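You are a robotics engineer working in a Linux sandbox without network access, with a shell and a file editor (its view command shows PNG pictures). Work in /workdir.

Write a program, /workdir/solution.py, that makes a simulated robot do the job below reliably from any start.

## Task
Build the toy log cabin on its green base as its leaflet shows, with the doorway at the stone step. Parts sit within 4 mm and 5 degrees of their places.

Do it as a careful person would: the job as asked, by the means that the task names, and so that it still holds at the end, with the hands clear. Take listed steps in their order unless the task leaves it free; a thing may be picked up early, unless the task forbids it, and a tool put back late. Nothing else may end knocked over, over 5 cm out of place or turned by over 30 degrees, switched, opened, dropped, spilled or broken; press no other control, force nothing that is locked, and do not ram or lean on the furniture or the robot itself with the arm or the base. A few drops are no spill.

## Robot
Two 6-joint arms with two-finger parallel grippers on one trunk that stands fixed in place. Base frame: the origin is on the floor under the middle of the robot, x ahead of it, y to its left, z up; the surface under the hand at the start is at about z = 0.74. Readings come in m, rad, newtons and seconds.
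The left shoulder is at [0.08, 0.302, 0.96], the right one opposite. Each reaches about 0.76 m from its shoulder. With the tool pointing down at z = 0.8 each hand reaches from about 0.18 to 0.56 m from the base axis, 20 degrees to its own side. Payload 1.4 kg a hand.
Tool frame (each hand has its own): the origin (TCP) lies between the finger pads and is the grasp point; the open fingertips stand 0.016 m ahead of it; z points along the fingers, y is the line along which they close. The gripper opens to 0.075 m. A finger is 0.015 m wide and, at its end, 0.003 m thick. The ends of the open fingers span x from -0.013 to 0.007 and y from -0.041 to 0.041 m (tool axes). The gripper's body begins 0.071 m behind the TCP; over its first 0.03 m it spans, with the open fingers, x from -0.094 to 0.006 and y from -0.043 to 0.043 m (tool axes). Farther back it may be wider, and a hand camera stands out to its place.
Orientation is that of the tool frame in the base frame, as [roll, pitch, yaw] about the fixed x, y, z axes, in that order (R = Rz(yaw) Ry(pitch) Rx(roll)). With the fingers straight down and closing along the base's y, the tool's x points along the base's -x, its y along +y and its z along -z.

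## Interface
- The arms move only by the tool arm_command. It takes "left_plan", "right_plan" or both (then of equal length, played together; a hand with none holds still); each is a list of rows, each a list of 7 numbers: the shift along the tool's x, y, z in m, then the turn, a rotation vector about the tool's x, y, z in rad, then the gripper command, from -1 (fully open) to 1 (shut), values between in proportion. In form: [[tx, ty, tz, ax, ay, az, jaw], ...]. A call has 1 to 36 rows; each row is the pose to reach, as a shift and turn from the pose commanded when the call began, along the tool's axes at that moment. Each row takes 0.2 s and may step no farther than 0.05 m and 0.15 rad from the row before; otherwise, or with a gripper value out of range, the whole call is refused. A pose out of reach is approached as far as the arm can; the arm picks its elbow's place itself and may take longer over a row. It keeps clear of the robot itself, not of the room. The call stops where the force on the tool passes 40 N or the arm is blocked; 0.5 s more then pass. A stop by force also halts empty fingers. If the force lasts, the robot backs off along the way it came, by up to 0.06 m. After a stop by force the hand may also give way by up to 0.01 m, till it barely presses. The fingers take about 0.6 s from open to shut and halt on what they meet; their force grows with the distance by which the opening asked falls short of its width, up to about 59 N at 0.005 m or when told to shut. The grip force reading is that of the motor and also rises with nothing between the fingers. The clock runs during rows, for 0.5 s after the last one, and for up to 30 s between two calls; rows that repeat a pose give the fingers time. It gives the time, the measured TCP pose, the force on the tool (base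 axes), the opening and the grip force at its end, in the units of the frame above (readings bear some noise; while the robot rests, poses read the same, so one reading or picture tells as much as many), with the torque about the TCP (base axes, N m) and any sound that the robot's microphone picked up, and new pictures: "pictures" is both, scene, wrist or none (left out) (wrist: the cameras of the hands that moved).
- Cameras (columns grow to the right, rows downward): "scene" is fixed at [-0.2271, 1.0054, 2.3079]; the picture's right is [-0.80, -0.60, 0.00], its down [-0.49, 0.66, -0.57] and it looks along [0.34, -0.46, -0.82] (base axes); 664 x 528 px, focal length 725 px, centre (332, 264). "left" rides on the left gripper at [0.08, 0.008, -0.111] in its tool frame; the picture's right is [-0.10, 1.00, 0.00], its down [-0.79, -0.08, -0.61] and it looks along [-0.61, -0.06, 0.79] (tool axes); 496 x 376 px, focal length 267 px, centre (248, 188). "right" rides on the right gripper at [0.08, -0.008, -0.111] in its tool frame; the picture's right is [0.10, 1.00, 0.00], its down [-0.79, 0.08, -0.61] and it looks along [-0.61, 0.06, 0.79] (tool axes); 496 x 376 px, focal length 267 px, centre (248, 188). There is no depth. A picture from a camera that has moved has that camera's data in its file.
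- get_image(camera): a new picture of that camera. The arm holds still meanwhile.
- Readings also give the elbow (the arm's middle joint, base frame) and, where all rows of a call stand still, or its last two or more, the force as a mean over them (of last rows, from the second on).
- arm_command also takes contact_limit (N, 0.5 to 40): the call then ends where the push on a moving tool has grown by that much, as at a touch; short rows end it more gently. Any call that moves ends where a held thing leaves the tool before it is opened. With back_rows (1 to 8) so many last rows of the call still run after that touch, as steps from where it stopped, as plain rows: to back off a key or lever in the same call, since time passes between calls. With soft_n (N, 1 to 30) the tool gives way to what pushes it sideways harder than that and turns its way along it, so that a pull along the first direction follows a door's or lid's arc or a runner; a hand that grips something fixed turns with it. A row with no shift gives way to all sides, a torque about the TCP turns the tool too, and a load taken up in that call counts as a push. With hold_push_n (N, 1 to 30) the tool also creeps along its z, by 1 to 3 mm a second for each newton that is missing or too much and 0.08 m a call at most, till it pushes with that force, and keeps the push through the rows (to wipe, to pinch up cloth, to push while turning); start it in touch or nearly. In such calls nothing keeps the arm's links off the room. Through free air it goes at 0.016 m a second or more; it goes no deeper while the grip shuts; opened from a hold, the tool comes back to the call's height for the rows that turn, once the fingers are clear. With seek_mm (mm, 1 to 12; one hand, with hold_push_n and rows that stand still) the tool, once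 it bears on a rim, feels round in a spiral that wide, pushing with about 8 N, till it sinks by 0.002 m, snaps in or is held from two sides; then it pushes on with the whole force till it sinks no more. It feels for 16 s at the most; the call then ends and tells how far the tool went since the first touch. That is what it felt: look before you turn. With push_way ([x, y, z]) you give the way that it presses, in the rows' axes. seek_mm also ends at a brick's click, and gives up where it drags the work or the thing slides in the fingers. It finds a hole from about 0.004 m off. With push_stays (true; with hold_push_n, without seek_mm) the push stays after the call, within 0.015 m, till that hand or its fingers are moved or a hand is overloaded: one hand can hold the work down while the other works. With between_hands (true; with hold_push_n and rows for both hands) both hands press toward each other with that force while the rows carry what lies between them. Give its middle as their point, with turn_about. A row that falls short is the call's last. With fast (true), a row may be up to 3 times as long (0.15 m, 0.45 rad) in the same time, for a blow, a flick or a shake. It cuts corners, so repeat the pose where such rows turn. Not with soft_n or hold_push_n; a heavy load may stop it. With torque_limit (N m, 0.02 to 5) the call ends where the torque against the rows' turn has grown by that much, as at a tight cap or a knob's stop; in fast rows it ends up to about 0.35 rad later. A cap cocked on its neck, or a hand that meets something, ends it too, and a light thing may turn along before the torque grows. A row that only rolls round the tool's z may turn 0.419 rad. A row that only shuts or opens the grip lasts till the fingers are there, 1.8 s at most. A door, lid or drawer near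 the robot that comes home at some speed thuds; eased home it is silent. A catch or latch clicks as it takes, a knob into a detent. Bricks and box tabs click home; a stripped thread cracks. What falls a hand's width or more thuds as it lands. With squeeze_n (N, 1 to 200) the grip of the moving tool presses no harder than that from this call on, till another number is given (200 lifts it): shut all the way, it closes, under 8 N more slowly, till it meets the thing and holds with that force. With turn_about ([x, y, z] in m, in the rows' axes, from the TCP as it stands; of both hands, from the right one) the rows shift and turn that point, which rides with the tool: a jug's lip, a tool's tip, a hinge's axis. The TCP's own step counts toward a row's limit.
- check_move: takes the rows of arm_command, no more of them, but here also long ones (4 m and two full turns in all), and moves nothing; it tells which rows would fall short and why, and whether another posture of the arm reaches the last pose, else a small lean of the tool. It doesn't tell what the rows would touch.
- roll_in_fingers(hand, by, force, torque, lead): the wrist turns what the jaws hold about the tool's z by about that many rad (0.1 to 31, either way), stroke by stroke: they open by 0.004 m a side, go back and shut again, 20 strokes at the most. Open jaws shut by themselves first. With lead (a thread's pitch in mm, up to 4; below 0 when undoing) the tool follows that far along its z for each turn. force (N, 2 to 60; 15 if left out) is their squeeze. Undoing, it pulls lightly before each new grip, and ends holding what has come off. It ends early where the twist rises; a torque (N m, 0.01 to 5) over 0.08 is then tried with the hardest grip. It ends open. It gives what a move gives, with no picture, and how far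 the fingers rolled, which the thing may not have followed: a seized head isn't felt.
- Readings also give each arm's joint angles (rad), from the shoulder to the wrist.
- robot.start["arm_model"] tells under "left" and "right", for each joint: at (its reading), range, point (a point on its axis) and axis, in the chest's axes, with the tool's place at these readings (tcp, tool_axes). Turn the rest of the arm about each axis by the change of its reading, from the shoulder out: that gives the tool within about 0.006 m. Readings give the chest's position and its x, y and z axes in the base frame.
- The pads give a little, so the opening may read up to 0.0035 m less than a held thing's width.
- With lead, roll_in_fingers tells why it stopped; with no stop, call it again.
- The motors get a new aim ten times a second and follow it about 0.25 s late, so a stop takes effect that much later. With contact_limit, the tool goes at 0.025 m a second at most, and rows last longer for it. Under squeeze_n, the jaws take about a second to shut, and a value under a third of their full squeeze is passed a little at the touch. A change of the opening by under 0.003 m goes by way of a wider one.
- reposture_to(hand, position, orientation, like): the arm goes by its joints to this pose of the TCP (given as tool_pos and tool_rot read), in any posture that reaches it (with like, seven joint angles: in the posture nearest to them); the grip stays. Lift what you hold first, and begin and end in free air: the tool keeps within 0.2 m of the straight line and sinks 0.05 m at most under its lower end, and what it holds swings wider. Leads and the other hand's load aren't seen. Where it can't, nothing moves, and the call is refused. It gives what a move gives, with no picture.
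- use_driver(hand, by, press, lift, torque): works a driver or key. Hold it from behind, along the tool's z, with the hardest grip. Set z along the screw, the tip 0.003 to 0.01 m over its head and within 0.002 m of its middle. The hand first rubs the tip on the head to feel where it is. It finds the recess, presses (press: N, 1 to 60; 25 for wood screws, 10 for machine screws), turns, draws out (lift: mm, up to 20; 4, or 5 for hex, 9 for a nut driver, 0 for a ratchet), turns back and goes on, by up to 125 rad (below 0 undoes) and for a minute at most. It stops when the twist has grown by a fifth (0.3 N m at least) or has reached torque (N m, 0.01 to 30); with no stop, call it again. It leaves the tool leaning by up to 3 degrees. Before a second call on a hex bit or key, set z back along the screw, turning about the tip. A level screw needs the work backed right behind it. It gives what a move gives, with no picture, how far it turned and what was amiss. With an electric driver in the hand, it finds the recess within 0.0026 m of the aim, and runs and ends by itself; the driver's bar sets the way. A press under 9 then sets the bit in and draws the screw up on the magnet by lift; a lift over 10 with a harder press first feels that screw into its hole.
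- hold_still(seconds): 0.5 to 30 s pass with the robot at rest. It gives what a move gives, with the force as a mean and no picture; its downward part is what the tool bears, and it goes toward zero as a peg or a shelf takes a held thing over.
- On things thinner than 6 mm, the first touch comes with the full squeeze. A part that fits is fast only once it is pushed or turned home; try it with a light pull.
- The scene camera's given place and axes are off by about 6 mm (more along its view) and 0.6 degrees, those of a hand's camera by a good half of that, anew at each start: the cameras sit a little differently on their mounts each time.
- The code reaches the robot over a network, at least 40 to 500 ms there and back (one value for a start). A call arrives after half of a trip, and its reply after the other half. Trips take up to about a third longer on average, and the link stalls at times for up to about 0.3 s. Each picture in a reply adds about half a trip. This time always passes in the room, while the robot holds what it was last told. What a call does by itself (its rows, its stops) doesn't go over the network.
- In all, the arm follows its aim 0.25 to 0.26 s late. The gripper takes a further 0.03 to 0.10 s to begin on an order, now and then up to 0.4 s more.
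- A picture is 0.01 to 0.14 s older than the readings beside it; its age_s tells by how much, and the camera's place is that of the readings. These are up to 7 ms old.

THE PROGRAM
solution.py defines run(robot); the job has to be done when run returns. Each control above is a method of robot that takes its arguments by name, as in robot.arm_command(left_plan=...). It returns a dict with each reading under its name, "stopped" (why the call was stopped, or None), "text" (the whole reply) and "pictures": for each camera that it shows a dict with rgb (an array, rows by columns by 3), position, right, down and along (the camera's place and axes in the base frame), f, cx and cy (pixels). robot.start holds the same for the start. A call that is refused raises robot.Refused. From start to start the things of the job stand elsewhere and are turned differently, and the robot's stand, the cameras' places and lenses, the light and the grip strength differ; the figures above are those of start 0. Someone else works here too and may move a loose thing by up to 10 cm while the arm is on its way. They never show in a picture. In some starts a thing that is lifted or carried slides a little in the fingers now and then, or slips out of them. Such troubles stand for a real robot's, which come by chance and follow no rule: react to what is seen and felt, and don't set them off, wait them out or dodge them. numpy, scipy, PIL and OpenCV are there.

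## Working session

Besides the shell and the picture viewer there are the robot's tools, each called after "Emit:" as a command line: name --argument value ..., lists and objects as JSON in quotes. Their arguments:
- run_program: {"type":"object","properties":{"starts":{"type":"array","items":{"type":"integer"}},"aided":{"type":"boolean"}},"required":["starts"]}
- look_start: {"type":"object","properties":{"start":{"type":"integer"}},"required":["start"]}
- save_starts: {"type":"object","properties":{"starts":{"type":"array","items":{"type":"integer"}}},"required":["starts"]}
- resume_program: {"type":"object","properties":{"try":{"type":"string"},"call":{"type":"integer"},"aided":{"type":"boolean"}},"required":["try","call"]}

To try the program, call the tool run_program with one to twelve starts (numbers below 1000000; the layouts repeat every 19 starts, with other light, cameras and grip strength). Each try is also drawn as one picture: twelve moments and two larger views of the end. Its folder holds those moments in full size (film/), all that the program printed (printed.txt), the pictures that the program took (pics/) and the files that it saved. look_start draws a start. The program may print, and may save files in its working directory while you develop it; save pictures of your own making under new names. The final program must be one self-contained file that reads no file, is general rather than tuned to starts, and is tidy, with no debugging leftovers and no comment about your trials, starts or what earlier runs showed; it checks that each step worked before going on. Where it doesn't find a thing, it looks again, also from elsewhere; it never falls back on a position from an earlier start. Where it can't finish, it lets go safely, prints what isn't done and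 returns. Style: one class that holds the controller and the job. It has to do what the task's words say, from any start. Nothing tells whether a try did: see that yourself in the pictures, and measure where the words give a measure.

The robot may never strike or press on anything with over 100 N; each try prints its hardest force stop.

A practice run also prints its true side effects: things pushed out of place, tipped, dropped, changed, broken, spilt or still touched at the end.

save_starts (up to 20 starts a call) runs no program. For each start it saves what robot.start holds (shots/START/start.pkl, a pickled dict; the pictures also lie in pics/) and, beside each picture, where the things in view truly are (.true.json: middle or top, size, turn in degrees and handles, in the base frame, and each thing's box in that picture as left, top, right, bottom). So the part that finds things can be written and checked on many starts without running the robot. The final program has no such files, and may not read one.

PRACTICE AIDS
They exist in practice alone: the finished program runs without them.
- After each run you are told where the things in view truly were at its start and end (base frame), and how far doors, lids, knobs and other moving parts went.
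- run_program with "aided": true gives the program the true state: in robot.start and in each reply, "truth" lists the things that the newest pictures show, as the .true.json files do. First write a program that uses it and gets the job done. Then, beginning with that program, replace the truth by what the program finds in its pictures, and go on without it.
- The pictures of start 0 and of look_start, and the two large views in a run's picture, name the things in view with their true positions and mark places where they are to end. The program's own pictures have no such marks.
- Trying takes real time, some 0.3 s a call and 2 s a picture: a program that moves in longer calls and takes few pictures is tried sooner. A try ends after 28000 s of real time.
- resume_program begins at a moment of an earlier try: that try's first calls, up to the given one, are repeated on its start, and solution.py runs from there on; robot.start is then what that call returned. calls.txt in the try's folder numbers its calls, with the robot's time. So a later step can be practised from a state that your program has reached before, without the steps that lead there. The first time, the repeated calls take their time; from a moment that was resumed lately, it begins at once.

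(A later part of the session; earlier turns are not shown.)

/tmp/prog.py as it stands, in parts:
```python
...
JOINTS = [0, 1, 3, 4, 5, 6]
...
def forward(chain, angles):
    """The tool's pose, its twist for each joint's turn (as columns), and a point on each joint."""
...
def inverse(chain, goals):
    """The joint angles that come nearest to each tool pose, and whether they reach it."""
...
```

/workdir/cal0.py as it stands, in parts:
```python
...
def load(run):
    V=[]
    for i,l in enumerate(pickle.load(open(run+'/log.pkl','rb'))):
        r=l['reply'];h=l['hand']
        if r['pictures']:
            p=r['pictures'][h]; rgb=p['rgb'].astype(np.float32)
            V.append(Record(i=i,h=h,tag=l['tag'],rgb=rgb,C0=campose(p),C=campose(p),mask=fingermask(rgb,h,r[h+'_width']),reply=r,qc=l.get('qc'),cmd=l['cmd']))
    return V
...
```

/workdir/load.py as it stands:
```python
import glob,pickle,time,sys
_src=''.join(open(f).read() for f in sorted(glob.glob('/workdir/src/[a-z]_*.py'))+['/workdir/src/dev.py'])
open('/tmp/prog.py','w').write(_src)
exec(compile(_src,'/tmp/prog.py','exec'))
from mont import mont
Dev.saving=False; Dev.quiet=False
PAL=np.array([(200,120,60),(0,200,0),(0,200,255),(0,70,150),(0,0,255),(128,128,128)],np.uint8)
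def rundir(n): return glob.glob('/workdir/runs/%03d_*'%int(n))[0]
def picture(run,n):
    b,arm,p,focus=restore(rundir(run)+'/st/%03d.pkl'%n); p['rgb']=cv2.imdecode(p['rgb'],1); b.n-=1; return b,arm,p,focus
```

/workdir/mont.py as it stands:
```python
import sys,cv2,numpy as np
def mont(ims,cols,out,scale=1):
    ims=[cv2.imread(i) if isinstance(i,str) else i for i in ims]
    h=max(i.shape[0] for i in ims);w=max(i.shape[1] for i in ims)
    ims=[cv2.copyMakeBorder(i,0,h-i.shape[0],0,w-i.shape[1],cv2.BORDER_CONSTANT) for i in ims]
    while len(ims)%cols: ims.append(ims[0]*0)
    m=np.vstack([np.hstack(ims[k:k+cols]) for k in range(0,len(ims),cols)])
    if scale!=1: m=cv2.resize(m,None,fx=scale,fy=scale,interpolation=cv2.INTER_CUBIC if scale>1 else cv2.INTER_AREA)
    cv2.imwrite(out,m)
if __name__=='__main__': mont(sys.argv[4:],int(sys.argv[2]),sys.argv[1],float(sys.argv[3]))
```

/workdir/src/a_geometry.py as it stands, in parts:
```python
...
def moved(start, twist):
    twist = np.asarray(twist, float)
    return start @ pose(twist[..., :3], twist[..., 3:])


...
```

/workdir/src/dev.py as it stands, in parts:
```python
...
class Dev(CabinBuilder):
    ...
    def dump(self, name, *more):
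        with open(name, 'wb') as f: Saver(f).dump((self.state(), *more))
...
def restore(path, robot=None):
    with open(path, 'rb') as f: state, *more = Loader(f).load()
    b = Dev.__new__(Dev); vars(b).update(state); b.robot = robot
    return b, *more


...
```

View /workdir/runs/008_start5/film.png

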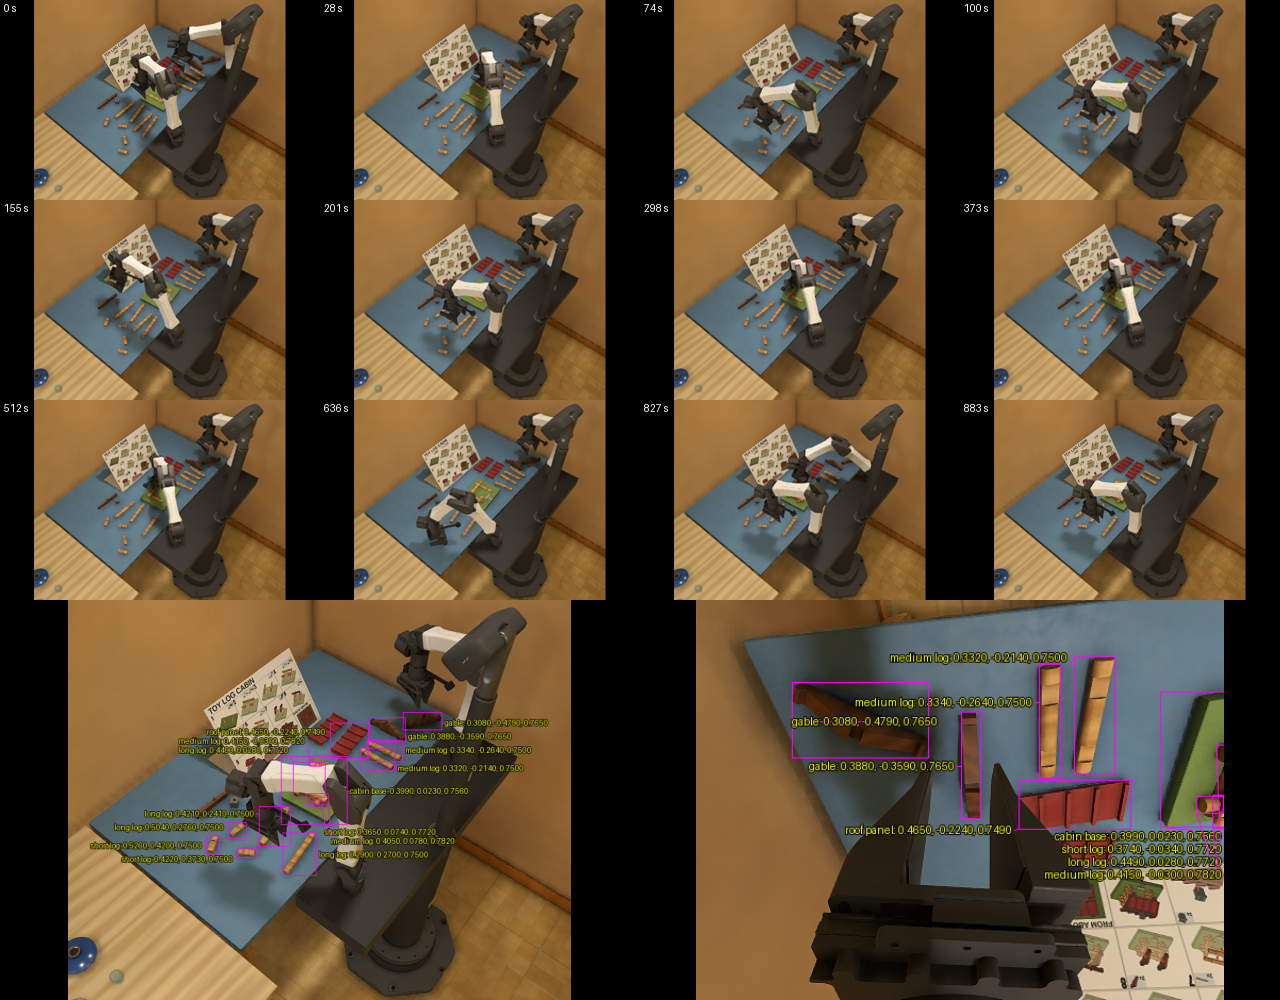

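```bash
cd /workdir && sed -n 214,356p runs/008_start5/log.txt | cut -c1-190
```

```text
c47 p35 plan long log left 0.4 [0.334, 0.276] (-12, 0, 0, 10, 0) direct
c47 p35 travel 1 12
c48 p35 drive 17 [ 1  1  1 -1  0  1] [-5.2  1.9 12.1 -7.1 -0.  -4.1] 
c48 p36 fit han:0.81 lon:0.89 lon:0.91 lon:0.95 lon:0.83
c48 p36 seen left 0.7s [-0.1 -3.   0.7  0.1  0.3 -0.5]
c48 p36 steer [ 0.2 -0.8  0.7  0.2 -0.3  0.1]
c48 p36 steer [ 5.1 -0.9 29.1  0.2 -0.3  0.1]
c49 p36 drive 6 [ 0  1  0 -1  0  0] [ 0.  -7.   0.   8.1  0.   0. ] 
c49 p37 fit han:0.72 lon:0.93 lon:0.91 lon:0.99 lon:0.57
c49 p37 seen left 0.7s [ 0.5  0.  -0.2  0.1 -0.   0.1]
c49 p37 steer [ 0.4 -1.5  1.4  1.6 -0.1  0.2]
c50 p37 gripped 20.0 of 21.0
c51 p37 drive 6 [ 0 -1 -1  1  0  0] [-0.   0.4 -9.3  3.6  0.  -0. ] 
c51 p38 fit han:0.6 lon:0.94 lon:0.86 lon:0.99 lon:0.99
c51 p38 seen left 0.6s [ 0.3  0.3 -0.  -0.   0.1  0. ] held [ 0.2  1.8  0.1 -0.2  0.   0.5]
c51 p38 travel 1 12
c52 p38 drive 32 [ 1  1  1 -1  0  1] [ 5.9 -0.3 -0.1 -1.  -0.  34.4] 
c52 p39 fit han:0.74 bas:0.76 med:0.86 lon:0.87
c52 p39 seen left 0.6s [ 1.6  0.7 -0.2 -0.1  0.2 -0.2] held [ 0.2  2.  -0.   0.  -0.   0.5]
c52 p39 steer [ -0.    1.6 -12.9  -0.   -0.2  -1.8]
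c53 p39 drive 4 [ 0  1  0 -1  0 -1] [ 0.  -8.5  0.  -3.  -0.  -7.7] 
c53 p40 fit han:0.59 bas:0.73 lon:0.86
c53 p40 seen left 0.6s [ 0.1  0.2 -0.1 -0.1  0.   0.1] held [ 0.2  2.  -0.1  0.3 -0.1  0.5]
c53 p40 steer [-1.3 -0.8 -2.9 -0.7 -0.1  0.5]
c53 p40 steer [-1.3 -0.8 -7.4 -0.7 -0.1  0.5]
c54 p40 drive 3 [ 0  1  0 -1  1  1] [  0.    2.2   0.    2.2  -4.5 -10.5] 
c54 p41 fit han:0.69 bas:0.64 lon:0.85
c54 p41 seen left 0.6s [ 0.3 -0.1  0.2 -0.   0.1  0.1] held [ 0.2  1.9 -0.1  0.5 -0.1  0.5]
c54 p41 steer [ 0.6  1.2  1.5 -0.3 -0.8  0.5]
c55 p41 drive 2 [ 0  0  0 -1  1  1] [ 0.   0.   0.   6.2 -4.5 -6.9] 
c55 p42 fit han:0.64 bas:0.55 lon:0.88
c55 p42 seen left 0.6s [ 0.3  0.5  0.  -0.1  0.1  0. ] held [ 0.2  1.9 -0.1  0.6 -0.1  0.5]
c55 p42 steer [ 0.3  1.4  1.5 -0.5 -0.8  0.4]
c56 p42 drive 3 [ 0  0  0 -1  1  1] [ 0.   0.   0.   5.9 -4.5 -7.7] 
c56 p43 fit han:0.66 bas:0.72 lon:0.83
c56 p43 seen left 0.6s [-0.3  0.3 -0.4 -0.1 -0.1  0. ] held [ 0.2  1.9 -0.1  0.7 -0.1  0.5]
c56 p43 steer [ 0.4  1.4  1.9 -0.6 -0.8  0.3]
c57 p43 drive 5 [ 0 -1  0 -1  1  1] [-0.   5.3 -0.  -7.3  4.7  4.1] 
c57 p44 fit han:0.61 bas:0.71 lon:0.85
c57 p44 seen left 0.6s [-0.2  0.5  0.1 -0.1 -0.  -0. ] held [ 0.2  1.9 -0.1  0.9 -0.1  0.5]
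c57 p44 steer [-0.5 -1.6  1.5 -1.5 -0.6 -0.4]
c58 p44 drive 4 [-1 -1  0  1 -1 -1] [3.5 3.8 0.  2.8 2.9 3.4] 
c58 p45 fit han:0.59 bas:0.78 lon:0.83
c58 p45 seen left 0.5s [ 0.5 -2.6  0.2  0.5  0.2 -0.1] held [ 0.2  1.9 -0.1  1.  -0.2  0.5]
c58 p45 steer [ 0.4  4.5  1.7  0.  -0.4  0.1]
c59 p45 drive 4 [-1 -1  0 -1  0 -1] [ 3.8  4.4  0.  -0.1 -0.   2.5] 
c59 p46 fit han:0.57 bas:0.75 lon:0.87
c59 p46 seen left 0.6s [-0.7  0.6 -0.1 -0.2 -0.1  0. ] held [ 0.2  1.9 -0.1  1.1 -0.2  0.5]
c59 p46 steer [-2.   1.4  1.4 -0.6  0.3  0.2]
c60 p46 drive 3 [0 0 0 0 1 1] [-0.  -0.  -0.  -0.   1.4  1.4] 
c60 p47 fit han:0.72 bas:0.63 lon:0.84
c60 p47 seen left 0.6s [ 0.   0.5 -0.2 -0.1  0.   0.1] held [ 0.2  1.9 -0.1  1.2 -0.2  0.5]
c60 p47 steer [-0.5 -1.9  1.1 -1.6 -0.2 -0.3]
c61 p47 drive 3 [ 0  0  1 -1 -1 -1] [ -0.   -0.  -15.5  11.6   2.9  -0.6] 
c61 p48 fit han:0.61 bas:0.7 lon:0.84
c61 p48 seen left 0.6s [-0.1 -0.3 -0.4  0.   0.  -0. ] held [ 0.2  1.9 -0.1  1.3 -0.2  0.5]
c61 p48 lower 0.0 [ 0.9  2.5  4.7  1.9 -0.3  0. ] [4.353, 4.988]
c62 p48 drive 6 [ 0  1  0  0 -1  0] [  0.  -17.5   0.   -0.    4.4   0. ] 
c62 p49 fit han:0.6 bas:0.62 lon:0.92
c62 p49 seen left 0.6s [-0.8  0.8 -1.6 -0.2 -0.1  0. ] held [ 0.3  1.9 -0.1  1.4 -0.   0.5]
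c62 p49 lower 0.0 [ 0.9  2.4  4.1  2.2 -0.4  0. ] [3.697, 4.468]
c62 p49 steer [-0.9 -2.1  7.8 -2.2  0.4 -0. ]
c63 p49 drive 6 [ 0 -1  0  1 -1  0] [-0.  12.8 -0.  -8.5  3.1 -0. ] 
c63 p50 fit han:0.66 bas:0.58 lon:0.88
c63 p50 seen left 0.6s [ 1.  -0.9  1.6  0.2  0.2 -0.1] held [ 0.3  1.9 -0.1  1.5  0.   0.5]
c63 p50 steer [ 1.4  1.   7.6 -1.6 -0.2  0.1]
c64 p50 drive 3 [ 0 -1  0  1 -1  1] [ 0.   7.3  0.   2.  -1.7 -0.1] 
c64 p51 fit han:0.6 bas:0.59 lon:0.89
c64 p51 seen left 0.6s [-0.1  0.5 -0.  -0.1 -0.   0.1] held [ 0.3  1.9 -0.2  1.6  0.1  0.5]
c64 p51 steer [ 1.5  1.8  3.7 -1.6 -0.  -0.1]
c64 p51 steer [ 1.5  1.7 -0.8 -1.6 -0.  -0.1]
c65 p51 drive 4 [ 0  0  0 -1  0 -1] [ 0.  -0.   0.  -1.9 -0.   1.7] 
c65 p52 fit han:0.67 bas:0.71 lon:0.87
c65 p52 seen left 0.6s [ 0.3 -0.4  0.7  0.1  0.  -0. ] held [ 0.3  1.9 -0.2  1.6  0.1  0.5]
c65 p52 steer [-0.6  0.5 -2.  -2.   0.6  0. ]
c66 p52 drive 3 [0 0 0 0 1 0] [ 0.  -0.   0.  -0.   2.1 -0. ] 
c66 p53 fit han:0.74 bas:0.65 lon:0.91
c66 p53 seen left 0.6s [-0.2  0.5 -0.4 -0.1 -0.   0. ] held [ 0.3  1.9 -0.2  1.7  0.1  0.5]
c66 p53 steer [-0.6 -1.7 -2.4 -2.7  0.5  0.2]
c67 p53 drive 6 [ 0  1  0  0 -1  1] [ 0.  -8.1  0.  -0.  -0.2 -4.1] 
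c67 p54 fit han:0.63 bas:0.6 lon:0.89
c67 p54 seen left 0.6s [ 0.   0.7 -0.9 -0.1  0.   0. ] held [ 0.3  1.9 -0.2  1.8  0.1  0.5]
c67 p54 steer [-0.6 -1.5 -2.2 -2.6  0.6  0. ]
c68 p54 drive 2 [ 0  1  0  0 -1  0] [ 0.  -9.2 -0.  -0.   1.1  0. ] 
c68 p55 fit han:0.67 bas:0.59 lon:0.9
c68 p55 seen left 0.6s [ 0.2 -0.1 -0.   0.   0.  -0. ] held [ 0.3  1.9 -0.2  1.8  0.1  0.5]
c68 p55 steer [-0.6 -1.1 -2.2 -2.6  0.7 -0.2]
c69 p55 drive 3 [ 0  1  0  0 -1 -1] [ 0.  -6.5 -0.  -0.  -1.7  1.3] 
c69 p56 fit han:0.54 bas:0.55 lon:0.88
c69 p56 seen left 0.6s [ 0.2 -0.1  0.1  0.   0.  -0. ] held [ 0.3  1.9 -0.2  1.9  0.1  0.5]
c69 p56 steer [-0.8 -0.6 -1.8 -2.5  0.7 -0. ]
c70 p56 drive 3 [0 1 0 0 0 0] [-0.   6.5  0.  -0.  -0.   0. ] 
c70 p57 fit han:0.56 bas:0.67 lon:0.89
c70 p57 seen left 0.6s [ 0.1 -0.6  0.4  0.1  0.  -0. ] held [ 0.3  1.9 -0.2  1.9  0.1  0.5]
c70 p57 steer [ 0.8  1.2  4.  -1.9  0.4 -0.1]
c71 p57 drive 6 [ 0 -1  0  0  0 -1] [ 0.   0.4 -0.   0.  -0.  -0.5] 
c71 p58 fit han:0.64 bas:0.65 lon:0.9
c71 p58 seen left 0.6s [-0.1  0.4  0.2 -0.1 -0.  -0. ] held [ 0.3  1.9 -0.2  2.   0.1  0.5]
c71 p58 steer [-0.4  0.1  0.7 -2.3  0.8  0. ]
c72 p58 drive 6 [ 0  1  0 -1  0  0] [ 0.  -6.2  0.  -6.9 -0.  -0. ] 
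c72 p59 fit han:0.71 bas:0.51 lon:0.92
c72 p59 seen left 0.6s [ 0.1  0.2 -0.3 -0.   0.   0. ] held [ 0.3  1.9 -0.2  2.   0.2  0.5]
c72 p59 lower 0.0 [ 0.5  0.3  1.5  2.3 -0.8 -0.1] [0.715, 2.282]
c73 p59 drive 3 [0 1 0 0 0 0] [ 0.  -3.4 -0.  -0.   0.   0. ] 
c73 p60 fit han:0.62 bas:0.45 lon:0.89
c73 p60 seen left 0.6s [ 0.1 -0.   0.2  0.   0.   0. ] held [ 0.4  1.9 -0.3  2.   0.2  0.5]
c73 p60 lower 0.0 [ 0.4  0.3  1.2  2.4 -0.8 -0.2] [0.5, 1.991]
c73 p60 steer [-0.3  0.2 10.5 -2.4  0.8  0.2]
c74 p60 drive 4 [ 0  0 -1  1  0  1] [-0.   0.   4.5 -4.6 -0.  -4.2] 
c74 p61 fit han:0.68 bas:0.71 lon:0.87
c74 p61 seen left 0.6s [ 0.1 -0.6 -0.1  0.1  0.   0. ] held [ 0.4  1.9 -0.3  2.   0.2  0.5]
c74 p61 steer [ 0.9  1.   2.  -1.3 -0.  -0.1]
c74 p61 steer [ 0.9  0.9 -2.5 -1.3 -0.  -0.1]
c75 p61 drive 4 [ 0  1  0 -1  0  0] [ 0.   6.2 -0.   1.6 -0.   0. ] 
c75 p62 fit han:0.64 bas:0.71 lon:0.89
c75 p62 seen left 0.6s [-0.2  0.4 -0.2 -0.1 -0.   0. ] held [ 0.4  1.9 -0.3  2.   0.2  0.5]
c75 p62 steer [-1.5 -1.8  0.2 -1.5  0.2 -0.4]
c76 p62 drive 4 [ 0  0  0  1 -1 -1] [ 0.  -0.  -0.   5.1 -4.6  2.3] 
c76 p63 fit han:0.64 bas:0.68 lon:0.85
c76 p63 seen left 0.6s [ 0.4 -0.4  0.3  0.1  0.1 -0.1] held [ 0.4  1.9 -0.3  2.1  0.2  0.5]
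c76 p63 steer [ 0.2  1.3  0.3 -0.8 -0.1 -0.1]
c77 p63 drive 4 [ 0  0  0 -1  1 -1] [-0.   0.  -0.  -4.6  1.2 -1.3] 
c77 p64 fit han:0.59 bas:0.72 lon:0.9
c77 p64 seen left 0.6s [ 0.   0.5  0.2 -0.1  0.   0. ] held [ 0.3  1.9 -0.3  2.1  0.2  0.5]
c77 p64 steer [-1.3 -2.   0.  -1.6  0.1  0.1]
c78 p64 drive 4 [ 0  0  0  1 -1  0] [ 0.  -0.  -0.  -2.1  1.1 -0. ] 
c78 p65 fit han:0.65 bas:0.6 lon:0.88
c78 p65 seen left 0.6s [ 0.4 -0.4  0.1  0.1  0.1 -0. ] held [ 0.3  1.9 -0.3  2.1  0.2  0.5]
c78 p65 steer [ 0.1  0.1  0.2 -1.1 -0.2  0.2]
c79 p65 drive 3 [ 0  1  0 -1  0  1] [-0.  -9.  -0.  -2.4 -0.   2.4] 
c79 p66 fit han:0.61 bas:0.7 lon:0.89
c79 p66 seen left 0.6s [-0.3  0.5 -0.7 -0.1 -0.1  0. ] held [ 0.3  1.9 -0.3  2.1  0.2  0.5]
c79 p66 lower 0.0 [ 1.9  1.9  4.8  1.4 -0.3  0.2] [4.541, 5.028]
c80 p66 drive 3 [ 0  1  0  1  0 -1] [  0.  -10.7  -0.   -4.9  -0.    0.6] 
c80 p67 fit han:0.68 bas:0.72 lon:0.89
c80 p67 seen left 0.6s [-0.1  0.1 -0.1 -0.  -0.  -0. ] held [ 0.3  1.9 -0.3  2.1  0.2  0.5]
c80 p67 lower 0.0 [ 1.8  2.   4.9  1.5 -0.3  0. ] [4.639, 5.152]
c82 p67 drive 7 [-1 -1 -1  1  0 -1] [-2.5 -1.3 -5.5  2.  -0.  -2.5] 
c82 p68 fit han:0.76 bas:0.79 med:0.96 lon:0.85 roo:0.95 roo:1.0
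c82 p68 seen left 0.9s [-0.3 -0.6  0.2  0.1 -0.   0.1]
c82 p68 seated long log [ 1.9  1.9  4.2  0.1 -0.3 -0.2] [3.922, 4.55] 0.85
c82 p68 plan long log left 0.4 [0.442, 0.029] (-12, 0, 0, 10, 0) direct
c82 p68 travel 1 12
```

```bash
cd /workdir && cat > a1.py <<'E'
from load import *
np.set_printoptions(precision=1,suppress=True,linewidth=220,formatter={'float':lambda v:'%6.1f'%v})
calls=pickle.load(open(rundir(8)+'/calls.pkl','rb'))
b=restore(rundir(8)+'/end.pkl')[0]
start=pickle.load(open('shots/5/start.pkl','rb'))
arm=b.arms[0]
cmd=np.array(start['left_joint angles'])[JOINTS]; T=forward(arm.chain,cmd)[0]; last=cmd.copy(); lastc=cmd.copy()
out=[]
for n,name,kw,r in calls:
    if 'left_plan' in kw:
        rows=np.array(kw['left_plan']); Ts=moved(T,rows[:,:6]); T=Ts[-1]
        cs=inverse(arm.chain,Ts)[0]; c=cs[-1]
        q=np.array(r['left_joint angles'])[JOINTS]
        out.append((n,cs,q))
        if 52<=n<=120: print(n,len(rows),'dc',(c-lastc)*1e3,'dq',(q-last)*1e3,'c-q',(c-q)*1e3,np.array(r['left_contact_force']))
        last,lastc=q,c
pickle.dump(out,open('/tmp/cq.pkl','wb'))
print(calls[60][3]['text'])
E
python3 a1.py
```

```text
52 35 dc [ 545.3  599.8 -927.9  223.3 -321.0 -2452.9] dq [ 549.0  555.0 -957.0  253.0 -295.0 -2428.0] c-q [   3.5   22.2   13.5  -19.0  -15.3  -14.5] [  -0.3    0.2    2.0]
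53 5 dc [   0.0   29.4    0.0  -22.3    0.0  -44.7] dq [   0.0   21.0    4.0  -25.0   -2.0  -44.0] c-q [   3.5   30.6    9.5  -16.4  -13.3  -15.2] [   0.3   -0.3    3.9]
54 4 dc [   0.0   13.8   -0.0   -8.3   38.6   28.0] dq [   0.0   19.0    1.0   -5.0    7.0    2.0] c-q [   3.5   25.4    8.5  -19.6   18.3   10.8] [  -1.8    0.5    3.3]
55 2 dc [  -0.0   -0.0    0.0   -5.5    2.9    8.3] dq [   2.0    0.0    0.0    0.0    0.0    5.0] c-q [   1.5   25.4    8.5  -25.1   21.2   14.1] [  -3.5    3.1    3.6]
56 4 dc [  -0.0    0.0   -0.0   -3.7    5.0    7.3] dq [   0.0    2.0    0.0    0.0    2.0    2.0] c-q [   1.5   23.4    8.5  -28.8   24.2   19.3] [  -0.5    0.9    3.5]
57 6 dc [  -0.0  -51.9   -0.0   -0.6    2.7    5.2] dq [  -2.0   -3.0   -1.0  -10.0    9.0   12.0] c-q [   3.5  -25.5    9.5  -19.4   17.8   12.5] [   7.0   -3.7   -2.4]
58 5 dc [ -15.0   -3.9    0.0   48.5  -61.1  -36.5] dq [  -5.0   -2.0    1.0   21.0  -27.0  -10.0] c-q [  -6.5  -27.4    8.5    8.1  -16.2  -13.9] [   0.6   -3.7   -2.1]
59 5 dc [  -4.5   -3.1    0.0  -46.9   -0.0   -5.3] dq [  -2.0    0.0    0.0  -16.0   -3.0   -4.0] c-q [  -9.1  -30.5    8.5  -22.8  -13.2  -15.2] [   4.6   -4.7   -1.6]
60 4 dc [   0.0    0.0   -0.0    0.0   51.3   32.8] dq [  -1.0    0.0    0.0   -5.0   21.0    7.0] c-q [  -8.1  -30.5    8.5  -17.8   17.1   10.5] [   7.3   -5.7   -1.8]
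61 4 dc [   0.0   -0.0   31.5  -34.6  -44.6  -31.8] dq [  -2.0   -2.0   11.0  -18.0   -9.0   -7.0] c-q [  -6.1  -28.5   29.0  -34.4  -18.6  -14.3] [   9.3   -8.5    0.3]
62 8 dc [   0.0   65.4    0.0   -0.0   -3.5   -0.0] dq [   2.0   -2.0   14.0  -14.0   -2.0    0.0] c-q [  -8.1   38.9   15.0  -20.4  -20.1  -14.3] [  -1.3   -0.7    5.0]
63 8 dc [  -0.0  -85.7   -0.0   56.0    0.3   -0.0] dq [  -2.0   -5.0    0.0   18.0   -1.0   -2.0] c-q [  -6.1  -41.8   15.0   17.6  -18.8  -12.3] [   7.4   -7.1   -3.5]
64 4 dc [  -0.0  -12.8    0.0    4.1   -1.2   29.3] dq [   0.0  -10.0    2.0    9.0   -4.0    6.0] c-q [  -6.1  -44.6   13.0   12.6  -16.0   11.1] [   7.4   -6.2   -3.5]
65 5 dc [  -0.0   -0.0    0.0  -45.3   -0.0  -29.6] dq [   0.0   -6.0    3.0  -14.0   -3.0   -2.0] c-q [  -6.1  -38.6   10.0  -18.7  -13.0  -16.5] [   8.6   -7.3   -2.7]
66 4 dc [   0.0    0.0   -0.0    0.0   40.0   -0.0] dq [   0.0   -1.0    2.0   -6.0   12.0   -5.0] c-q [  -6.1  -37.6    8.0  -12.7   15.0  -11.5] [   7.5   -5.4   -2.1]
67 8 dc [   0.0   63.0    0.0   -0.0  -41.2   31.1] dq [   0.0    3.0    3.0   -3.0   -9.0    5.0] c-q [  -6.1   22.5    5.0   -9.7  -17.2   14.5] [  -0.4    0.7    2.7]
68 2 dc [   0.0    6.4    0.0    0.0   -3.2   -0.0] dq [   0.0    0.0    0.0    0.0   -2.0    3.0] c-q [  -6.1   28.9    5.0   -9.7  -18.3   11.5] [   1.9    0.1    2.8]
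69 4 dc [   0.0    5.3   -0.0    0.0   -0.9  -30.4] dq [   0.0    2.0    0.0    0.0   -3.0   -3.0] c-q [  -6.1   32.1    5.0   -9.7  -16.3  -15.8] [   0.0   -0.5    3.2]
70 4 dc [   0.0    3.3    0.0    0.0    0.0   -0.0] dq [  -2.0   12.0    2.0   -4.0   -2.0    0.0] c-q [  -4.1   23.4    3.0   -5.7  -14.3  -15.8] [  -2.2    1.3    4.1]
71 8 dc [  -0.0  -71.7   -0.0   -0.0   -0.0   -3.0] dq [   0.0  -12.0   -2.0    4.0   -2.0   -4.0] c-q [  -4.1  -36.3    5.0   -9.7  -12.3  -14.9] [   7.7   -5.7   -4.1]
72 8 dc [   0.0   82.1    0.0  -20.8    0.0   -0.0] dq [   0.0   14.0    7.0  -18.0   -1.0   -1.0] c-q [  -4.1   31.7   -2.0  -12.5  -11.3  -13.9] [  -1.7    1.0    2.9]
73 4 dc [   0.0   -2.8    0.0   -0.0    0.0   -0.0] dq [   0.0    0.0    0.0    0.0    1.0    0.0] c-q [  -4.1   28.9   -2.0  -12.5  -12.3  -13.9] [  -1.0    0.2    2.8]
74 5 dc [  -0.0   -0.0  -63.3   96.1    0.0   33.9] dq [  -2.0    2.0  -42.0   65.0   -1.0    3.0] c-q [  -2.1   26.9  -23.3   18.6  -11.3   17.0] [ -10.5    6.6    0.4]
75 5 dc [   0.0    4.4    0.0  -48.9   -0.0    0.0] dq [   0.0   12.0  -10.0  -11.0    0.0    7.0] c-q [  -2.1   19.3  -13.3  -19.4  -11.3   10.0] [  -8.5    4.9    2.2]
76 5 dc [   0.0    0.0   -0.0   48.6   -7.0  -32.8] dq [   2.0    0.0   -2.0   18.0   -6.0   -7.0] c-q [  -4.1   19.3  -11.3   11.3  -12.2  -15.8] [  -9.2    5.1    0.7]
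77 5 dc [   0.0    0.0   -0.0  -39.2   39.7   -2.9] dq [  -2.0    0.0   -2.0  -12.0   11.0   -5.0] c-q [  -2.1   19.3   -9.3  -16.0   16.4  -13.8] [  -7.2    3.9    0.7]
78 5 dc [  -0.0   -0.0    0.0   42.8  -38.8   -0.0] dq [   2.0    0.0    0.0   10.0   -7.0   -2.0] c-q [  -4.1   19.3   -9.3   16.8  -15.4  -11.8] [  -5.6    3.3    0.1]
79 4 dc [   0.0   18.2    0.0  -48.2   -0.0   35.6] dq [  -2.0    7.0    0.0  -17.0   -2.0   11.0] c-q [  -2.1   30.5   -9.3  -14.4  -13.4   12.8] [  -5.6    3.0    2.8]
80 4 dc [  -0.0    1.7   -0.0   36.4    0.0  -33.6] dq [   2.0    0.0    0.0    1.0    0.0   -6.0] c-q [  -4.1   32.2   -9.3   21.0  -13.4  -14.8] [  -6.2    4.7    1.5]
81 2 dc [   0.0    0.0   -0.0    0.0    0.0   -0.0] dq [  -2.0    5.0    0.0    7.0   -3.0   -5.0] c-q [  -2.1   27.2   -9.3   14.0  -10.4   -9.8] [  -5.5    3.2    1.8]
82 9 dc [  -6.2 -114.4  -53.9   88.0   -0.0   -4.9] dq [  -3.0  -50.0  -47.0   88.0   -2.0   -3.0] c-q [  -5.2  -37.1  -16.2   14.0   -8.4  -11.7] [  -0.7   -1.0   -4.8]
83 4 dc [  -2.1   68.9  -19.6   17.4   -7.5   35.1] dq [   0.0    3.0  -12.0   12.0   -2.0    8.0] c-q [  -7.3   28.8  -23.8   19.4  -13.8   15.4] [ -11.9    7.9    0.0]
84 10 dc [   0.0   77.8   -0.0  -87.4   -0.0  -32.4] dq [   0.0   82.0   -5.0  -51.0   -2.0   -1.0] c-q [  -7.3   24.6  -18.8  -17.0  -11.8  -16.1] [ -10.8    5.6    0.2]
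85 2 dc [   0.0    0.0   -0.0    0.0    0.0    0.0] dq [   0.0    0.0    0.0   -3.0   -1.0    0.0] c-q [  -7.3   24.6  -18.8  -14.0  -10.8  -16.1] [  -7.8    4.9    1.4]
86 9 dc [   0.1 -117.8  -52.4  135.6   -0.0   -0.6] dq [  -2.0  -59.0  -52.0  110.0    1.0   -2.0] c-q [  -5.2  -34.2  -19.2   11.6  -11.8  -14.7] [  -1.6    1.1   -4.9]
87 10 dc [  11.0  103.6   31.8  -42.2  -11.6   32.8] dq [   7.0   42.0    7.0  -16.0   -8.0    5.0] c-q [  -1.2   27.4    5.6  -14.6  -15.4   13.2] [   0.5    0.4    3.3]
88 5 dc [   0.0   27.5    0.0  -25.7   40.4  -32.7] dq [  -2.0   27.0    1.0  -24.0   10.0   -9.0] c-q [   0.8   27.9    4.6  -16.3   15.0  -10.5] [  -1.6    0.9    3.4]
89 4 dc [ -16.6    8.6   -0.0   -6.9  -52.8   -0.0] dq [  -5.0    6.0    2.0   -7.0  -21.0    0.0] c-q [ -10.8   30.5    2.6  -16.2  -16.8  -10.5] [  -3.4    1.3    3.0]
90 4 dc [  -3.0    2.1    0.0   -3.0    0.0   -0.0] dq [  -2.0    5.0    0.0    0.0    0.0    0.0] c-q [ -11.9   27.6    2.6  -19.3  -16.8  -10.5] [  -4.5    1.0    2.3]
91 4 dc [   0.0   -0.0    0.0   -2.9   44.6   33.7] dq [  -3.0    0.0    0.0  -13.0   11.0    9.0] c-q [  -8.9   27.6    2.6   -9.1   16.8   14.2] [  -0.5   -0.3    3.8]
92 4 dc [   0.0    0.0   -0.0   36.7  -44.0  -36.5] dq [   0.0    0.0    5.0    7.0  -11.0   -7.0] c-q [  -8.9   27.6   -2.4   20.5  -16.2  -15.3] [  -3.7    1.4    1.6]
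93 8 dc [  -0.0  -71.8   -0.0    0.0   -2.2   -2.3] dq [  -2.0   -4.0   -2.0    6.0   -3.0   -3.0] c-q [  -6.9  -40.3   -0.4   14.5  -15.4  -14.6] [   7.4   -6.5   -4.3]
94 2 dc [  -0.0   -6.2   -0.0    0.0   -2.6   -3.1] dq [   0.0   -8.0    0.0    1.0   -2.0    0.0] c-q [  -6.9  -38.5   -0.4   13.5  -16.0  -17.7] [   7.7   -6.0   -3.7]
95 9 dc [   0.0   88.2    0.0  -42.8    0.0    0.0] dq [   0.0   12.0    7.0   -8.0   -5.0   -2.0] c-q [  -6.9   37.7   -7.4  -21.3  -11.0  -15.7] [  -7.1    3.9    4.7]
96 4 dc [  -0.0   -1.6   -0.0   -8.2   34.3   -0.0] dq [  -2.0    0.0   -1.0    0.0    3.0   -7.0] c-q [  -4.9   36.1   -6.4  -29.4   20.3   -8.7] [  -4.6    1.8    4.1]
97 5 dc [   0.0   -0.0  -45.3   80.8    0.0   32.6] dq [   0.0    9.0  -25.0   28.0    7.0   12.0] c-q [  -4.9   27.1  -26.7   23.4   13.3   12.0] [  -8.6    6.3    1.2]
98 4 dc [   0.0   -0.0  -20.2   21.6  -40.5  -35.1] dq [   0.0    0.0  -14.0   17.0  -10.0   -7.0] c-q [  -4.9   27.1  -33.0   28.0  -17.2  -16.2] [ -11.2    6.3   -0.1]
99 5 dc [   0.0    3.1    0.0  -48.5   -1.5    0.0] dq [   0.0    3.0  -19.0   -5.0   -2.0   -3.0] c-q [  -4.9   27.2  -14.0  -15.6  -16.8  -13.2] [  -7.7    4.8    1.0]
100 5 dc [   0.0   11.8   -0.0   49.7    0.0   33.0] dq [   0.0    9.0    0.0   16.0   -3.0    1.0] c-q [  -4.9   30.0  -14.0   18.1  -13.8   18.8] [  -5.4    2.9    0.8]
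101 4 dc [  -0.0    1.5   -0.0    0.0    0.0   -0.0] dq [   0.0    2.0   -2.0    7.0    0.0    4.0] c-q [  -4.9   29.5  -12.0   11.1  -13.8   14.8] [  -7.9    5.7    2.3]
102 4 dc [   0.0    2.7    0.0  -36.7   -0.0    0.0] dq [  -1.0    7.0    0.0  -13.0   -2.0    2.0] c-q [  -3.9   25.2  -12.0  -12.6  -11.8   12.8] [  -7.0    3.3    1.7]
103 2 dc [   0.0    0.0   -0.0   -0.0    0.0  -28.9] dq [   1.0    1.0    0.0   -1.0    0.0   -2.0] c-q [  -4.9   24.2  -12.0  -11.6  -11.8  -14.1] [  -9.2    4.8    2.1]
104 8 dc [  -0.0  -72.3   -0.0   38.5   -0.0   -6.1] dq [  -1.0   -7.0   -5.0   12.0    0.0   -5.0] c-q [  -3.9  -41.1   -7.0   14.9  -11.8  -15.2] [   4.4   -4.9   -5.1]
105 9 dc [   0.0   86.1    0.0  -44.8    0.0    0.0] dq [   0.0    9.0    4.0  -18.0    0.0    0.0] c-q [  -3.9   36.0  -11.0  -11.9  -11.8  -15.2] [  -4.8    3.0    3.7]
106 4 dc [   0.0   -0.4    0.0   -4.7    0.0   -0.0] dq [   0.0    0.0    0.0    0.0    0.0    0.0] c-q [  -3.9   35.6  -11.0  -16.7  -11.8  -15.2] [  -4.5    2.0    5.2]
107 9 dc [  -0.0  -96.8   -0.0   54.9   -0.0   -0.0] dq [   0.0  -17.0   -6.0   26.0    0.0    0.0] c-q [  -3.9  -44.2   -5.0   12.2  -11.8  -15.2] [   2.7   -2.0   -4.0]
108 9 dc [   0.0   81.7    0.0  -39.2    0.0    0.0] dq [   0.0    5.0    2.0  -13.0    0.0    0.0] c-q [  -3.9   32.5   -7.0  -14.0  -11.8  -15.2] [  -5.4    2.5    2.0]
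109 4 dc [   0.0    6.0   -0.0    0.0    0.0   -0.0] dq [   0.0   10.0    2.0   -6.0   -2.0    0.0] c-q [  -3.9   28.5   -9.0   -8.0   -9.8  -15.2] [  -3.7    2.2    2.9]
110 4 dc [   0.0    0.0   -0.0   30.1    0.0   -0.0] dq [   1.0    2.0    0.0    4.0    0.0    0.0] c-q [  -4.9   26.5   -9.0   18.1   -9.8  -15.2] [  -7.5    4.9    1.5]
111 9 dc [  -0.0  -77.7   -0.0    6.5   -0.0   -0.0] dq [  -1.0   -9.0   -4.0   15.0    0.0   -2.0] c-q [  -3.9  -42.2   -5.0    9.6   -9.8  -13.2] [   2.8   -2.1   -4.6]
112 4 dc [   0.0   -0.0    0.0  -35.3   -0.0    0.0] dq [   0.0    0.0   -1.0   -3.0    2.0    0.0] c-q [  -3.9  -42.2   -4.0  -22.6  -11.8  -13.2] [   3.5   -3.3   -4.0]
113 2 dc [   0.0    0.0    0.0   -4.5    0.0   -0.0] dq [   0.0   -1.0    0.0   -7.0    0.0    0.0] c-q [  -3.9  -41.2   -4.0  -20.1  -11.8  -13.2] [   4.2   -3.3   -3.7]
114 9 dc [   0.0   92.7    0.0  -11.0    0.0   -0.0] dq [   0.0   12.0    3.0  -17.0   -2.0    0.0] c-q [  -3.9   39.5   -7.0  -14.1   -9.8  -13.2] [  -9.2    6.1    4.4]
115 4 dc [  -0.0   -0.1   -0.0   31.7   -8.3   -0.0] dq [   0.0    0.0    0.0    3.0   -2.0    0.0] c-q [  -3.9   39.4   -7.0   14.5  -16.1  -13.2] [  -9.7    5.7    3.6]
116 2 dc [   0.0    0.0   -0.0    0.0    0.0    0.0] dq [   1.0    0.0   -3.0   12.0   -8.0    2.0] c-q [  -4.9   39.4   -4.0    2.5   -8.1  -15.2] [  -4.4    2.3    4.9]
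117 10 dc [  -8.0 -125.7  -72.1   92.2   -0.0   -1.4] dq [  -3.0  -54.0  -49.0   75.0    0.0   -5.0] c-q [  -9.8  -32.3  -27.0   19.7   -8.1  -11.6] [  -1.3   -0.6   -4.8]
118 9 dc [  78.6  123.1  -83.3   72.9  221.4   92.4] dq [  63.0   61.0  -87.0   75.0  195.0   64.0] c-q [   5.8   29.8  -23.3   17.6   18.3   16.8] [  -6.6    5.5    1.5]
119 4 dc [   9.1   10.1   -0.0    0.0    4.5    0.0] dq [   8.0   10.0    0.0    0.0    4.0    4.0] c-q [   6.9   29.9  -23.3   17.6   18.8   12.8] [ -11.1    9.3    0.3]
120 8 dc [   0.0   -0.0  143.1 -180.6   -0.0  -37.0] dq [   2.0   13.0  101.0 -141.0    7.0  -11.0] c-q [   4.9   16.9   18.7  -22.0   11.8  -13.2] [   3.0   -1.8    3.0]
clock: 289.6
left_tool_pos: [0.4479, 0.0307, 0.7878]
left_tool_rot: [3.089, 0.236, 1.672]
left_contact_force: [9.3, -8.5, 0.3]
left_mean force: [9.29, -8.07, -0.11]
left_moment: [0.27, 0.07, 0.13]
left_width: 0.02
left_grasp_force: 28.7
left_joint angles: [0.625, 0.869, 0.0, 1.344, 0.731, 1.431, -0.824]
left_elbow: [0.241, 0.1705, 1.1299]
right_tool_pos: [0.2648, -0.3585, 0.9541]
right_tool_rot: [3.117, -0.012, 2.901]
right_contact_force: [2.4, -0.1, 0.9]
right_mean force: [2.46, -0.4, 0.82]
right_moment: [-0.04, 0.11, 0.05]
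right_width: 0.0751
right_grasp_force: 0.0
right_joint angles: [-0.288, -0.038, 0.0, 1.969, 1.225, 1.546, -0.047]
right_elbow: [0.0687, -0.3002, 1.2244]
left joints allow a turn about the tool's z of: [1.222, -2.967]
chest position: [-0.0, 0.0002, 0.96]
chest axes: [[1.0, 0.0, 0.0], [0.0, 1.0, 0.0], [0.0, 0.0, 1.0]]
```

```bash
cd /workdir && cat > a2.py <<'E'
from load import *
np.set_printoptions(precision=2,suppress=True,linewidth=220,formatter={'float':lambda v:'%7.2f'%v})
calls=pickle.load(open(rundir(8)+'/calls.pkl','rb'))
b=restore(rundir(8)+'/end.pkl')[0]
arm=b.arms[0]
out={n:(cs,q) for n,cs,q in pickle.load(open('/tmp/cq.pkl','rb'))}
E=[];Tq=[];N=[]
for n,name,kw,r in calls:
    if n in out and 52<=n<=155:
        cs,q=out[n]; T,tw,_=forward(arm.chain,q)
        F=np.array(r.get('left_mean force',r['left_contact_force'])); M=np.array(r['left_moment'])
        tau=tw.T@np.r_[T[:3,:3].T@F,T[:3,:3].T@M]
        E.append(cs[-1]-q);Tq.append(tau);N.append(n)
E=np.array(E);Tq=np.array(Tq)
A=np.c_[E,np.ones(len(E))]
K=np.linalg.lstsq(A,-Tq,rcond=None)[0]
print(K.T); print((A@K+Tq).std(0), Tq.std(0))
for n,e,t in list(zip(N,E,Tq))[:70]: print(n,e*1e3,-t)
E
python3 a2.py
```

```text
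[[  49.16    1.17   -2.33   -0.98   -1.77   -0.91   -0.04]
 [  11.44   13.49   88.31    4.22    2.36    2.61    0.28]
 [   4.41  -32.39  130.47   15.17    4.56    4.82    0.39]
 [   2.07  -41.25   85.98   15.98    2.55    4.95    0.27]
 [ -16.50   -0.63   -1.35    0.16    6.81   -1.50   -0.00]
 [   3.32   -5.44   11.60    1.92    0.21    7.00    0.04]]
[   0.20    0.54    0.86    0.62    0.07    0.09] [   0.28    1.19    2.26    1.99    0.11    0.30]
52 [   3.46   22.20   13.51  -19.03  -15.26  -14.45] [   0.16    1.29    0.73   -0.03   -0.15   -0.07]
53 [   3.46   30.58    9.51  -16.36  -13.26  -15.18] [   0.37    1.56    0.91    0.01   -0.20   -0.09]
54 [   3.46   25.40    8.51  -19.63   18.31   10.79] [   0.10    1.08    0.07   -0.50    0.08   -0.01]
55 [   1.46   25.40    8.51  -25.08   21.20   14.06] [   0.09    0.82   -0.70   -1.09    0.10   -0.02]
56 [   1.46   23.40    8.51  -28.77   24.16   19.33] [   0.18    1.73    0.82   -0.10    0.08    0.15]
57 [   3.46  -25.45    9.51  -19.38   17.84   12.52] [  -0.00    0.37    1.59    1.28    0.07    0.28]
58 [  -6.55  -27.39    8.51    8.10  -16.24  -13.94] [  -0.47   -0.69    0.14    0.52    0.09   -0.04]
59 [  -9.08  -30.49    8.51  -22.81  -13.24  -15.24] [  -0.51   -0.11    1.34    1.28    0.14    0.03]
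60 [  -8.08  -30.49    8.51  -17.81   17.10   10.53] [  -0.45   -0.08    1.53    1.44    0.25    0.25]
61 [  -6.08  -28.49   28.99  -34.44  -18.55  -14.26] [  -0.50    1.85    3.96    2.78    0.01    0.24]
62 [  -8.08   38.95   14.99  -20.44  -20.09  -14.26] [  -0.37    2.38    0.92   -0.39   -0.13   -0.11]
63 [  -6.08  -41.77   14.99   17.57  -18.82  -12.26] [  -0.43    0.37    2.91    2.66    0.05    0.29]
64 [  -6.08  -44.57   12.99   12.64  -16.04   11.06] [  -0.09    0.30    3.01    2.80   -0.09    0.50]
65 [  -6.08  -38.57    9.99  -18.69  -13.04  -16.53] [  -0.37    0.38    2.71    2.34    0.12    0.21]
66 [  -6.08  -37.57    7.99  -12.69   14.99  -11.53] [  -0.20    0.63    3.17    2.68    0.22    0.25]
67 [  -6.08   22.48    4.99   -9.69  -17.18   14.54] [  -0.27    1.05    0.53   -0.03   -0.05    0.07]
68 [  -6.08   28.87    4.99   -9.69  -18.34   11.54] [   0.48    1.41    1.11    0.31   -0.31    0.16]
69 [  -6.08   32.13    4.99   -9.69  -16.27  -15.84] [  -0.15    1.42    0.77   -0.02   -0.03   -0.09]
70 [  -4.08   23.41    2.99   -5.69  -14.27  -15.84] [  -0.17    0.29   -0.85   -1.03    0.03   -0.27]
71 [  -4.08  -36.33    4.99   -9.69  -12.27  -14.87] [  -0.20    0.30    2.77    2.44   -0.02    0.25]
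72 [  -4.08   31.73   -2.01  -12.48  -11.27  -13.87] [  -0.11    1.22    0.20   -0.45   -0.05   -0.14]
73 [  -4.08   28.90   -2.01  -12.48  -12.27  -13.87] [  -0.20    0.65   -0.50   -0.86    0.02   -0.20]
74 [  -2.08   26.90  -23.29   18.58  -11.27   17.00] [  -0.40   -1.53   -3.93   -2.96    0.05   -0.31]
75 [  -2.08   19.31  -13.29  -19.36  -11.27   10.00] [  -0.02   -1.15   -3.44   -2.82   -0.08   -0.32]
76 [  -4.08   19.31  -11.29   11.29  -12.22  -15.84] [  -0.14   -1.29   -3.15   -2.34    0.02   -0.41]
77 [  -2.08   19.31   -9.29  -15.96   16.45  -13.77] [  -0.28   -0.79   -2.19   -1.79    0.22   -0.34]
78 [  -4.08   19.31   -9.29   16.80  -15.36  -11.77] [  -0.08   -1.02   -2.38   -1.77   -0.03   -0.37]
79 [  -2.08   30.53   -9.29  -14.40  -13.36   12.81] [   0.00    0.35   -1.27   -1.43   -0.08   -0.11]
80 [  -4.08   32.24   -9.29   21.00  -13.36  -14.82] [  -0.07   -0.34   -2.24   -1.94    0.01   -0.39]
81 [  -2.08   27.24   -9.29   14.00  -10.36   -9.82] [  -0.21   -0.67   -2.43   -2.01    0.01   -0.36]
82 [  -5.24  -37.12  -16.22   14.04   -8.36  -11.69] [  -0.35   -2.02   -1.15   -0.02    0.10   -0.11]
83 [  -7.33   28.82  -23.81   19.44  -13.84   15.38] [  -0.54   -1.70   -4.05   -3.11    0.04   -0.35]
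84 [  -7.33   24.64  -18.81  -17.01  -11.84  -16.07] [  -0.29   -1.57   -3.82   -3.08    0.10   -0.56]
85 [  -7.33   24.64  -18.81  -14.01  -10.84  -16.07] [  -0.26   -1.26   -3.09   -2.53    0.02   -0.47]
86 [  -5.19  -34.20  -19.20   11.56  -11.84  -14.69] [  -0.17   -2.26   -1.54   -0.27    0.01   -0.12]
87 [  -1.16   27.37    5.61  -14.64  -15.41   13.15] [   0.10    1.58    0.90    0.01   -0.17    0.10]
88 [   0.84   27.89    4.61  -16.31   15.01  -10.55] [   0.16    0.80   -0.05   -0.55    0.05   -0.17]
89 [ -10.81   30.46    2.61  -16.23  -16.81  -10.55] [  -0.39    0.83   -0.18   -0.70    0.05   -0.19]
90 [ -11.86   27.55    2.61  -19.26  -16.81  -10.55] [  -0.50    0.66   -0.46   -0.90    0.11   -0.21]
91 [  -8.86   27.55    2.61   -9.15   16.81   14.17] [  -0.46    1.36    0.85    0.09    0.24    0.10]
92 [  -8.86   27.55   -2.39   20.51  -16.23  -15.32] [  -0.23    0.48   -0.44   -0.68    0.03   -0.19]
93 [  -6.86  -40.25   -0.39   14.51  -15.40  -14.59] [  -0.23   -0.36    1.83    2.10    0.00    0.17]
94 [  -6.86  -38.48   -0.39   13.51  -16.03  -17.66] [  -0.13    0.08    2.40    2.46    0.02    0.23]
95 [  -6.86   37.71   -7.39  -21.27  -11.03  -15.66] [  -0.50    0.34   -1.61   -1.87    0.24   -0.39]
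96 [  -4.86   36.09   -6.39  -29.44   20.28   -8.66] [  -0.45    0.52   -1.54   -1.90    0.32   -0.38]
97 [  -4.86   27.09  -26.73   23.39   13.28   11.97] [  -0.39   -1.67   -3.77   -2.93    0.20   -0.29]
98 [  -4.86   27.09  -32.97   27.95  -17.24  -16.16] [  -0.45   -2.07   -4.15   -3.16    0.10   -0.54]
99 [  -4.86   27.21  -13.97  -15.57  -16.77  -13.16] [  -0.32   -0.82   -2.69   -2.45    0.05   -0.41]
100 [  -4.86   30.02  -13.97   18.09  -13.77   18.80] [  -0.29   -0.52   -1.87   -1.65   -0.03   -0.16]
101 [  -4.86   29.52  -11.97   11.09  -13.77   14.80] [  -0.51   -0.91   -2.77   -2.36    0.06   -0.24]
102 [  -3.86   25.18  -11.97  -12.59  -11.77   12.80] [  -0.12   -1.00   -2.78   -2.42   -0.13   -0.23]
103 [  -4.86   24.18  -11.97  -11.59  -11.77  -14.06] [  -0.57   -0.97   -2.95   -2.62    0.13   -0.45]
104 [  -3.86  -41.11   -6.97   14.90  -11.77  -15.20] [  -0.09   -0.79    1.10    1.66   -0.02    0.13]
105 [  -3.86   35.96  -10.97  -11.91  -11.77  -15.20] [  -0.40    0.31   -1.17   -1.46    0.06   -0.31]
106 [  -3.86   35.57  -10.97  -16.65  -11.77  -15.20] [  -0.33    0.75   -0.98   -1.45    0.01   -0.23]
107 [  -3.86  -44.23   -4.97   12.22  -11.77  -15.20] [  -0.16   -1.61   -0.14    0.80   -0.01    0.06]
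108 [  -3.86   32.47   -6.97  -14.00  -11.77  -15.20] [  -0.18    0.31   -1.06   -1.36    0.05   -0.25]
109 [  -3.86   28.50   -8.97   -8.00   -9.77  -15.20] [  -0.21    0.03   -1.27   -1.43    0.03   -0.30]
110 [  -4.86   26.50   -8.97   18.14   -9.77  -15.20] [  -0.31   -0.76   -2.41   -2.10    0.07   -0.35]
111 [  -3.86  -42.22   -4.97    9.62   -9.77  -13.20] [  -0.09   -1.14    0.47    1.21   -0.04    0.12]
112 [  -3.86  -42.22   -3.97  -22.63  -11.77  -13.20] [  -0.10   -0.98    0.59    1.12   -0.05    0.11]
113 [  -3.86  -41.22   -3.97  -20.14  -11.77  -13.20] [  -0.05   -0.88    0.72    1.20   -0.03    0.07]
114 [  -3.86   39.51   -6.97  -14.13   -9.77  -13.20] [  -0.45    0.19   -2.38   -2.57    0.09   -0.39]
115 [  -3.86   39.44   -6.97   14.52  -16.09  -13.20] [  -0.13   -0.22   -2.50   -2.49   -0.00   -0.42]
116 [  -4.86   39.44   -3.97    2.52   -8.09  -15.20] [  -0.18    0.68   -1.21   -1.74    0.08   -0.35]
117 [  -9.82  -32.29  -27.05   19.70   -8.09  -11.59] [  -0.45   -2.09   -1.23   -0.07    0.06   -0.10]
118 [   5.80   29.84  -23.33   17.57   18.32   16.81] [   0.60   -2.01   -4.04   -3.34   -0.02   -0.32]
119 [   6.89   29.95  -23.33   17.57   18.82   12.81] [   0.88   -2.11   -4.12   -3.37   -0.07   -0.31]
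120 [   4.89   16.95   18.73  -22.00   11.82  -13.24] [   0.37    1.48    0.92    0.07   -0.09   -0.05]
121 [   4.89  -38.61   10.73   15.25  -10.82   14.50] [   0.08    0.99    3.23    2.98   -0.18    0.50]
```

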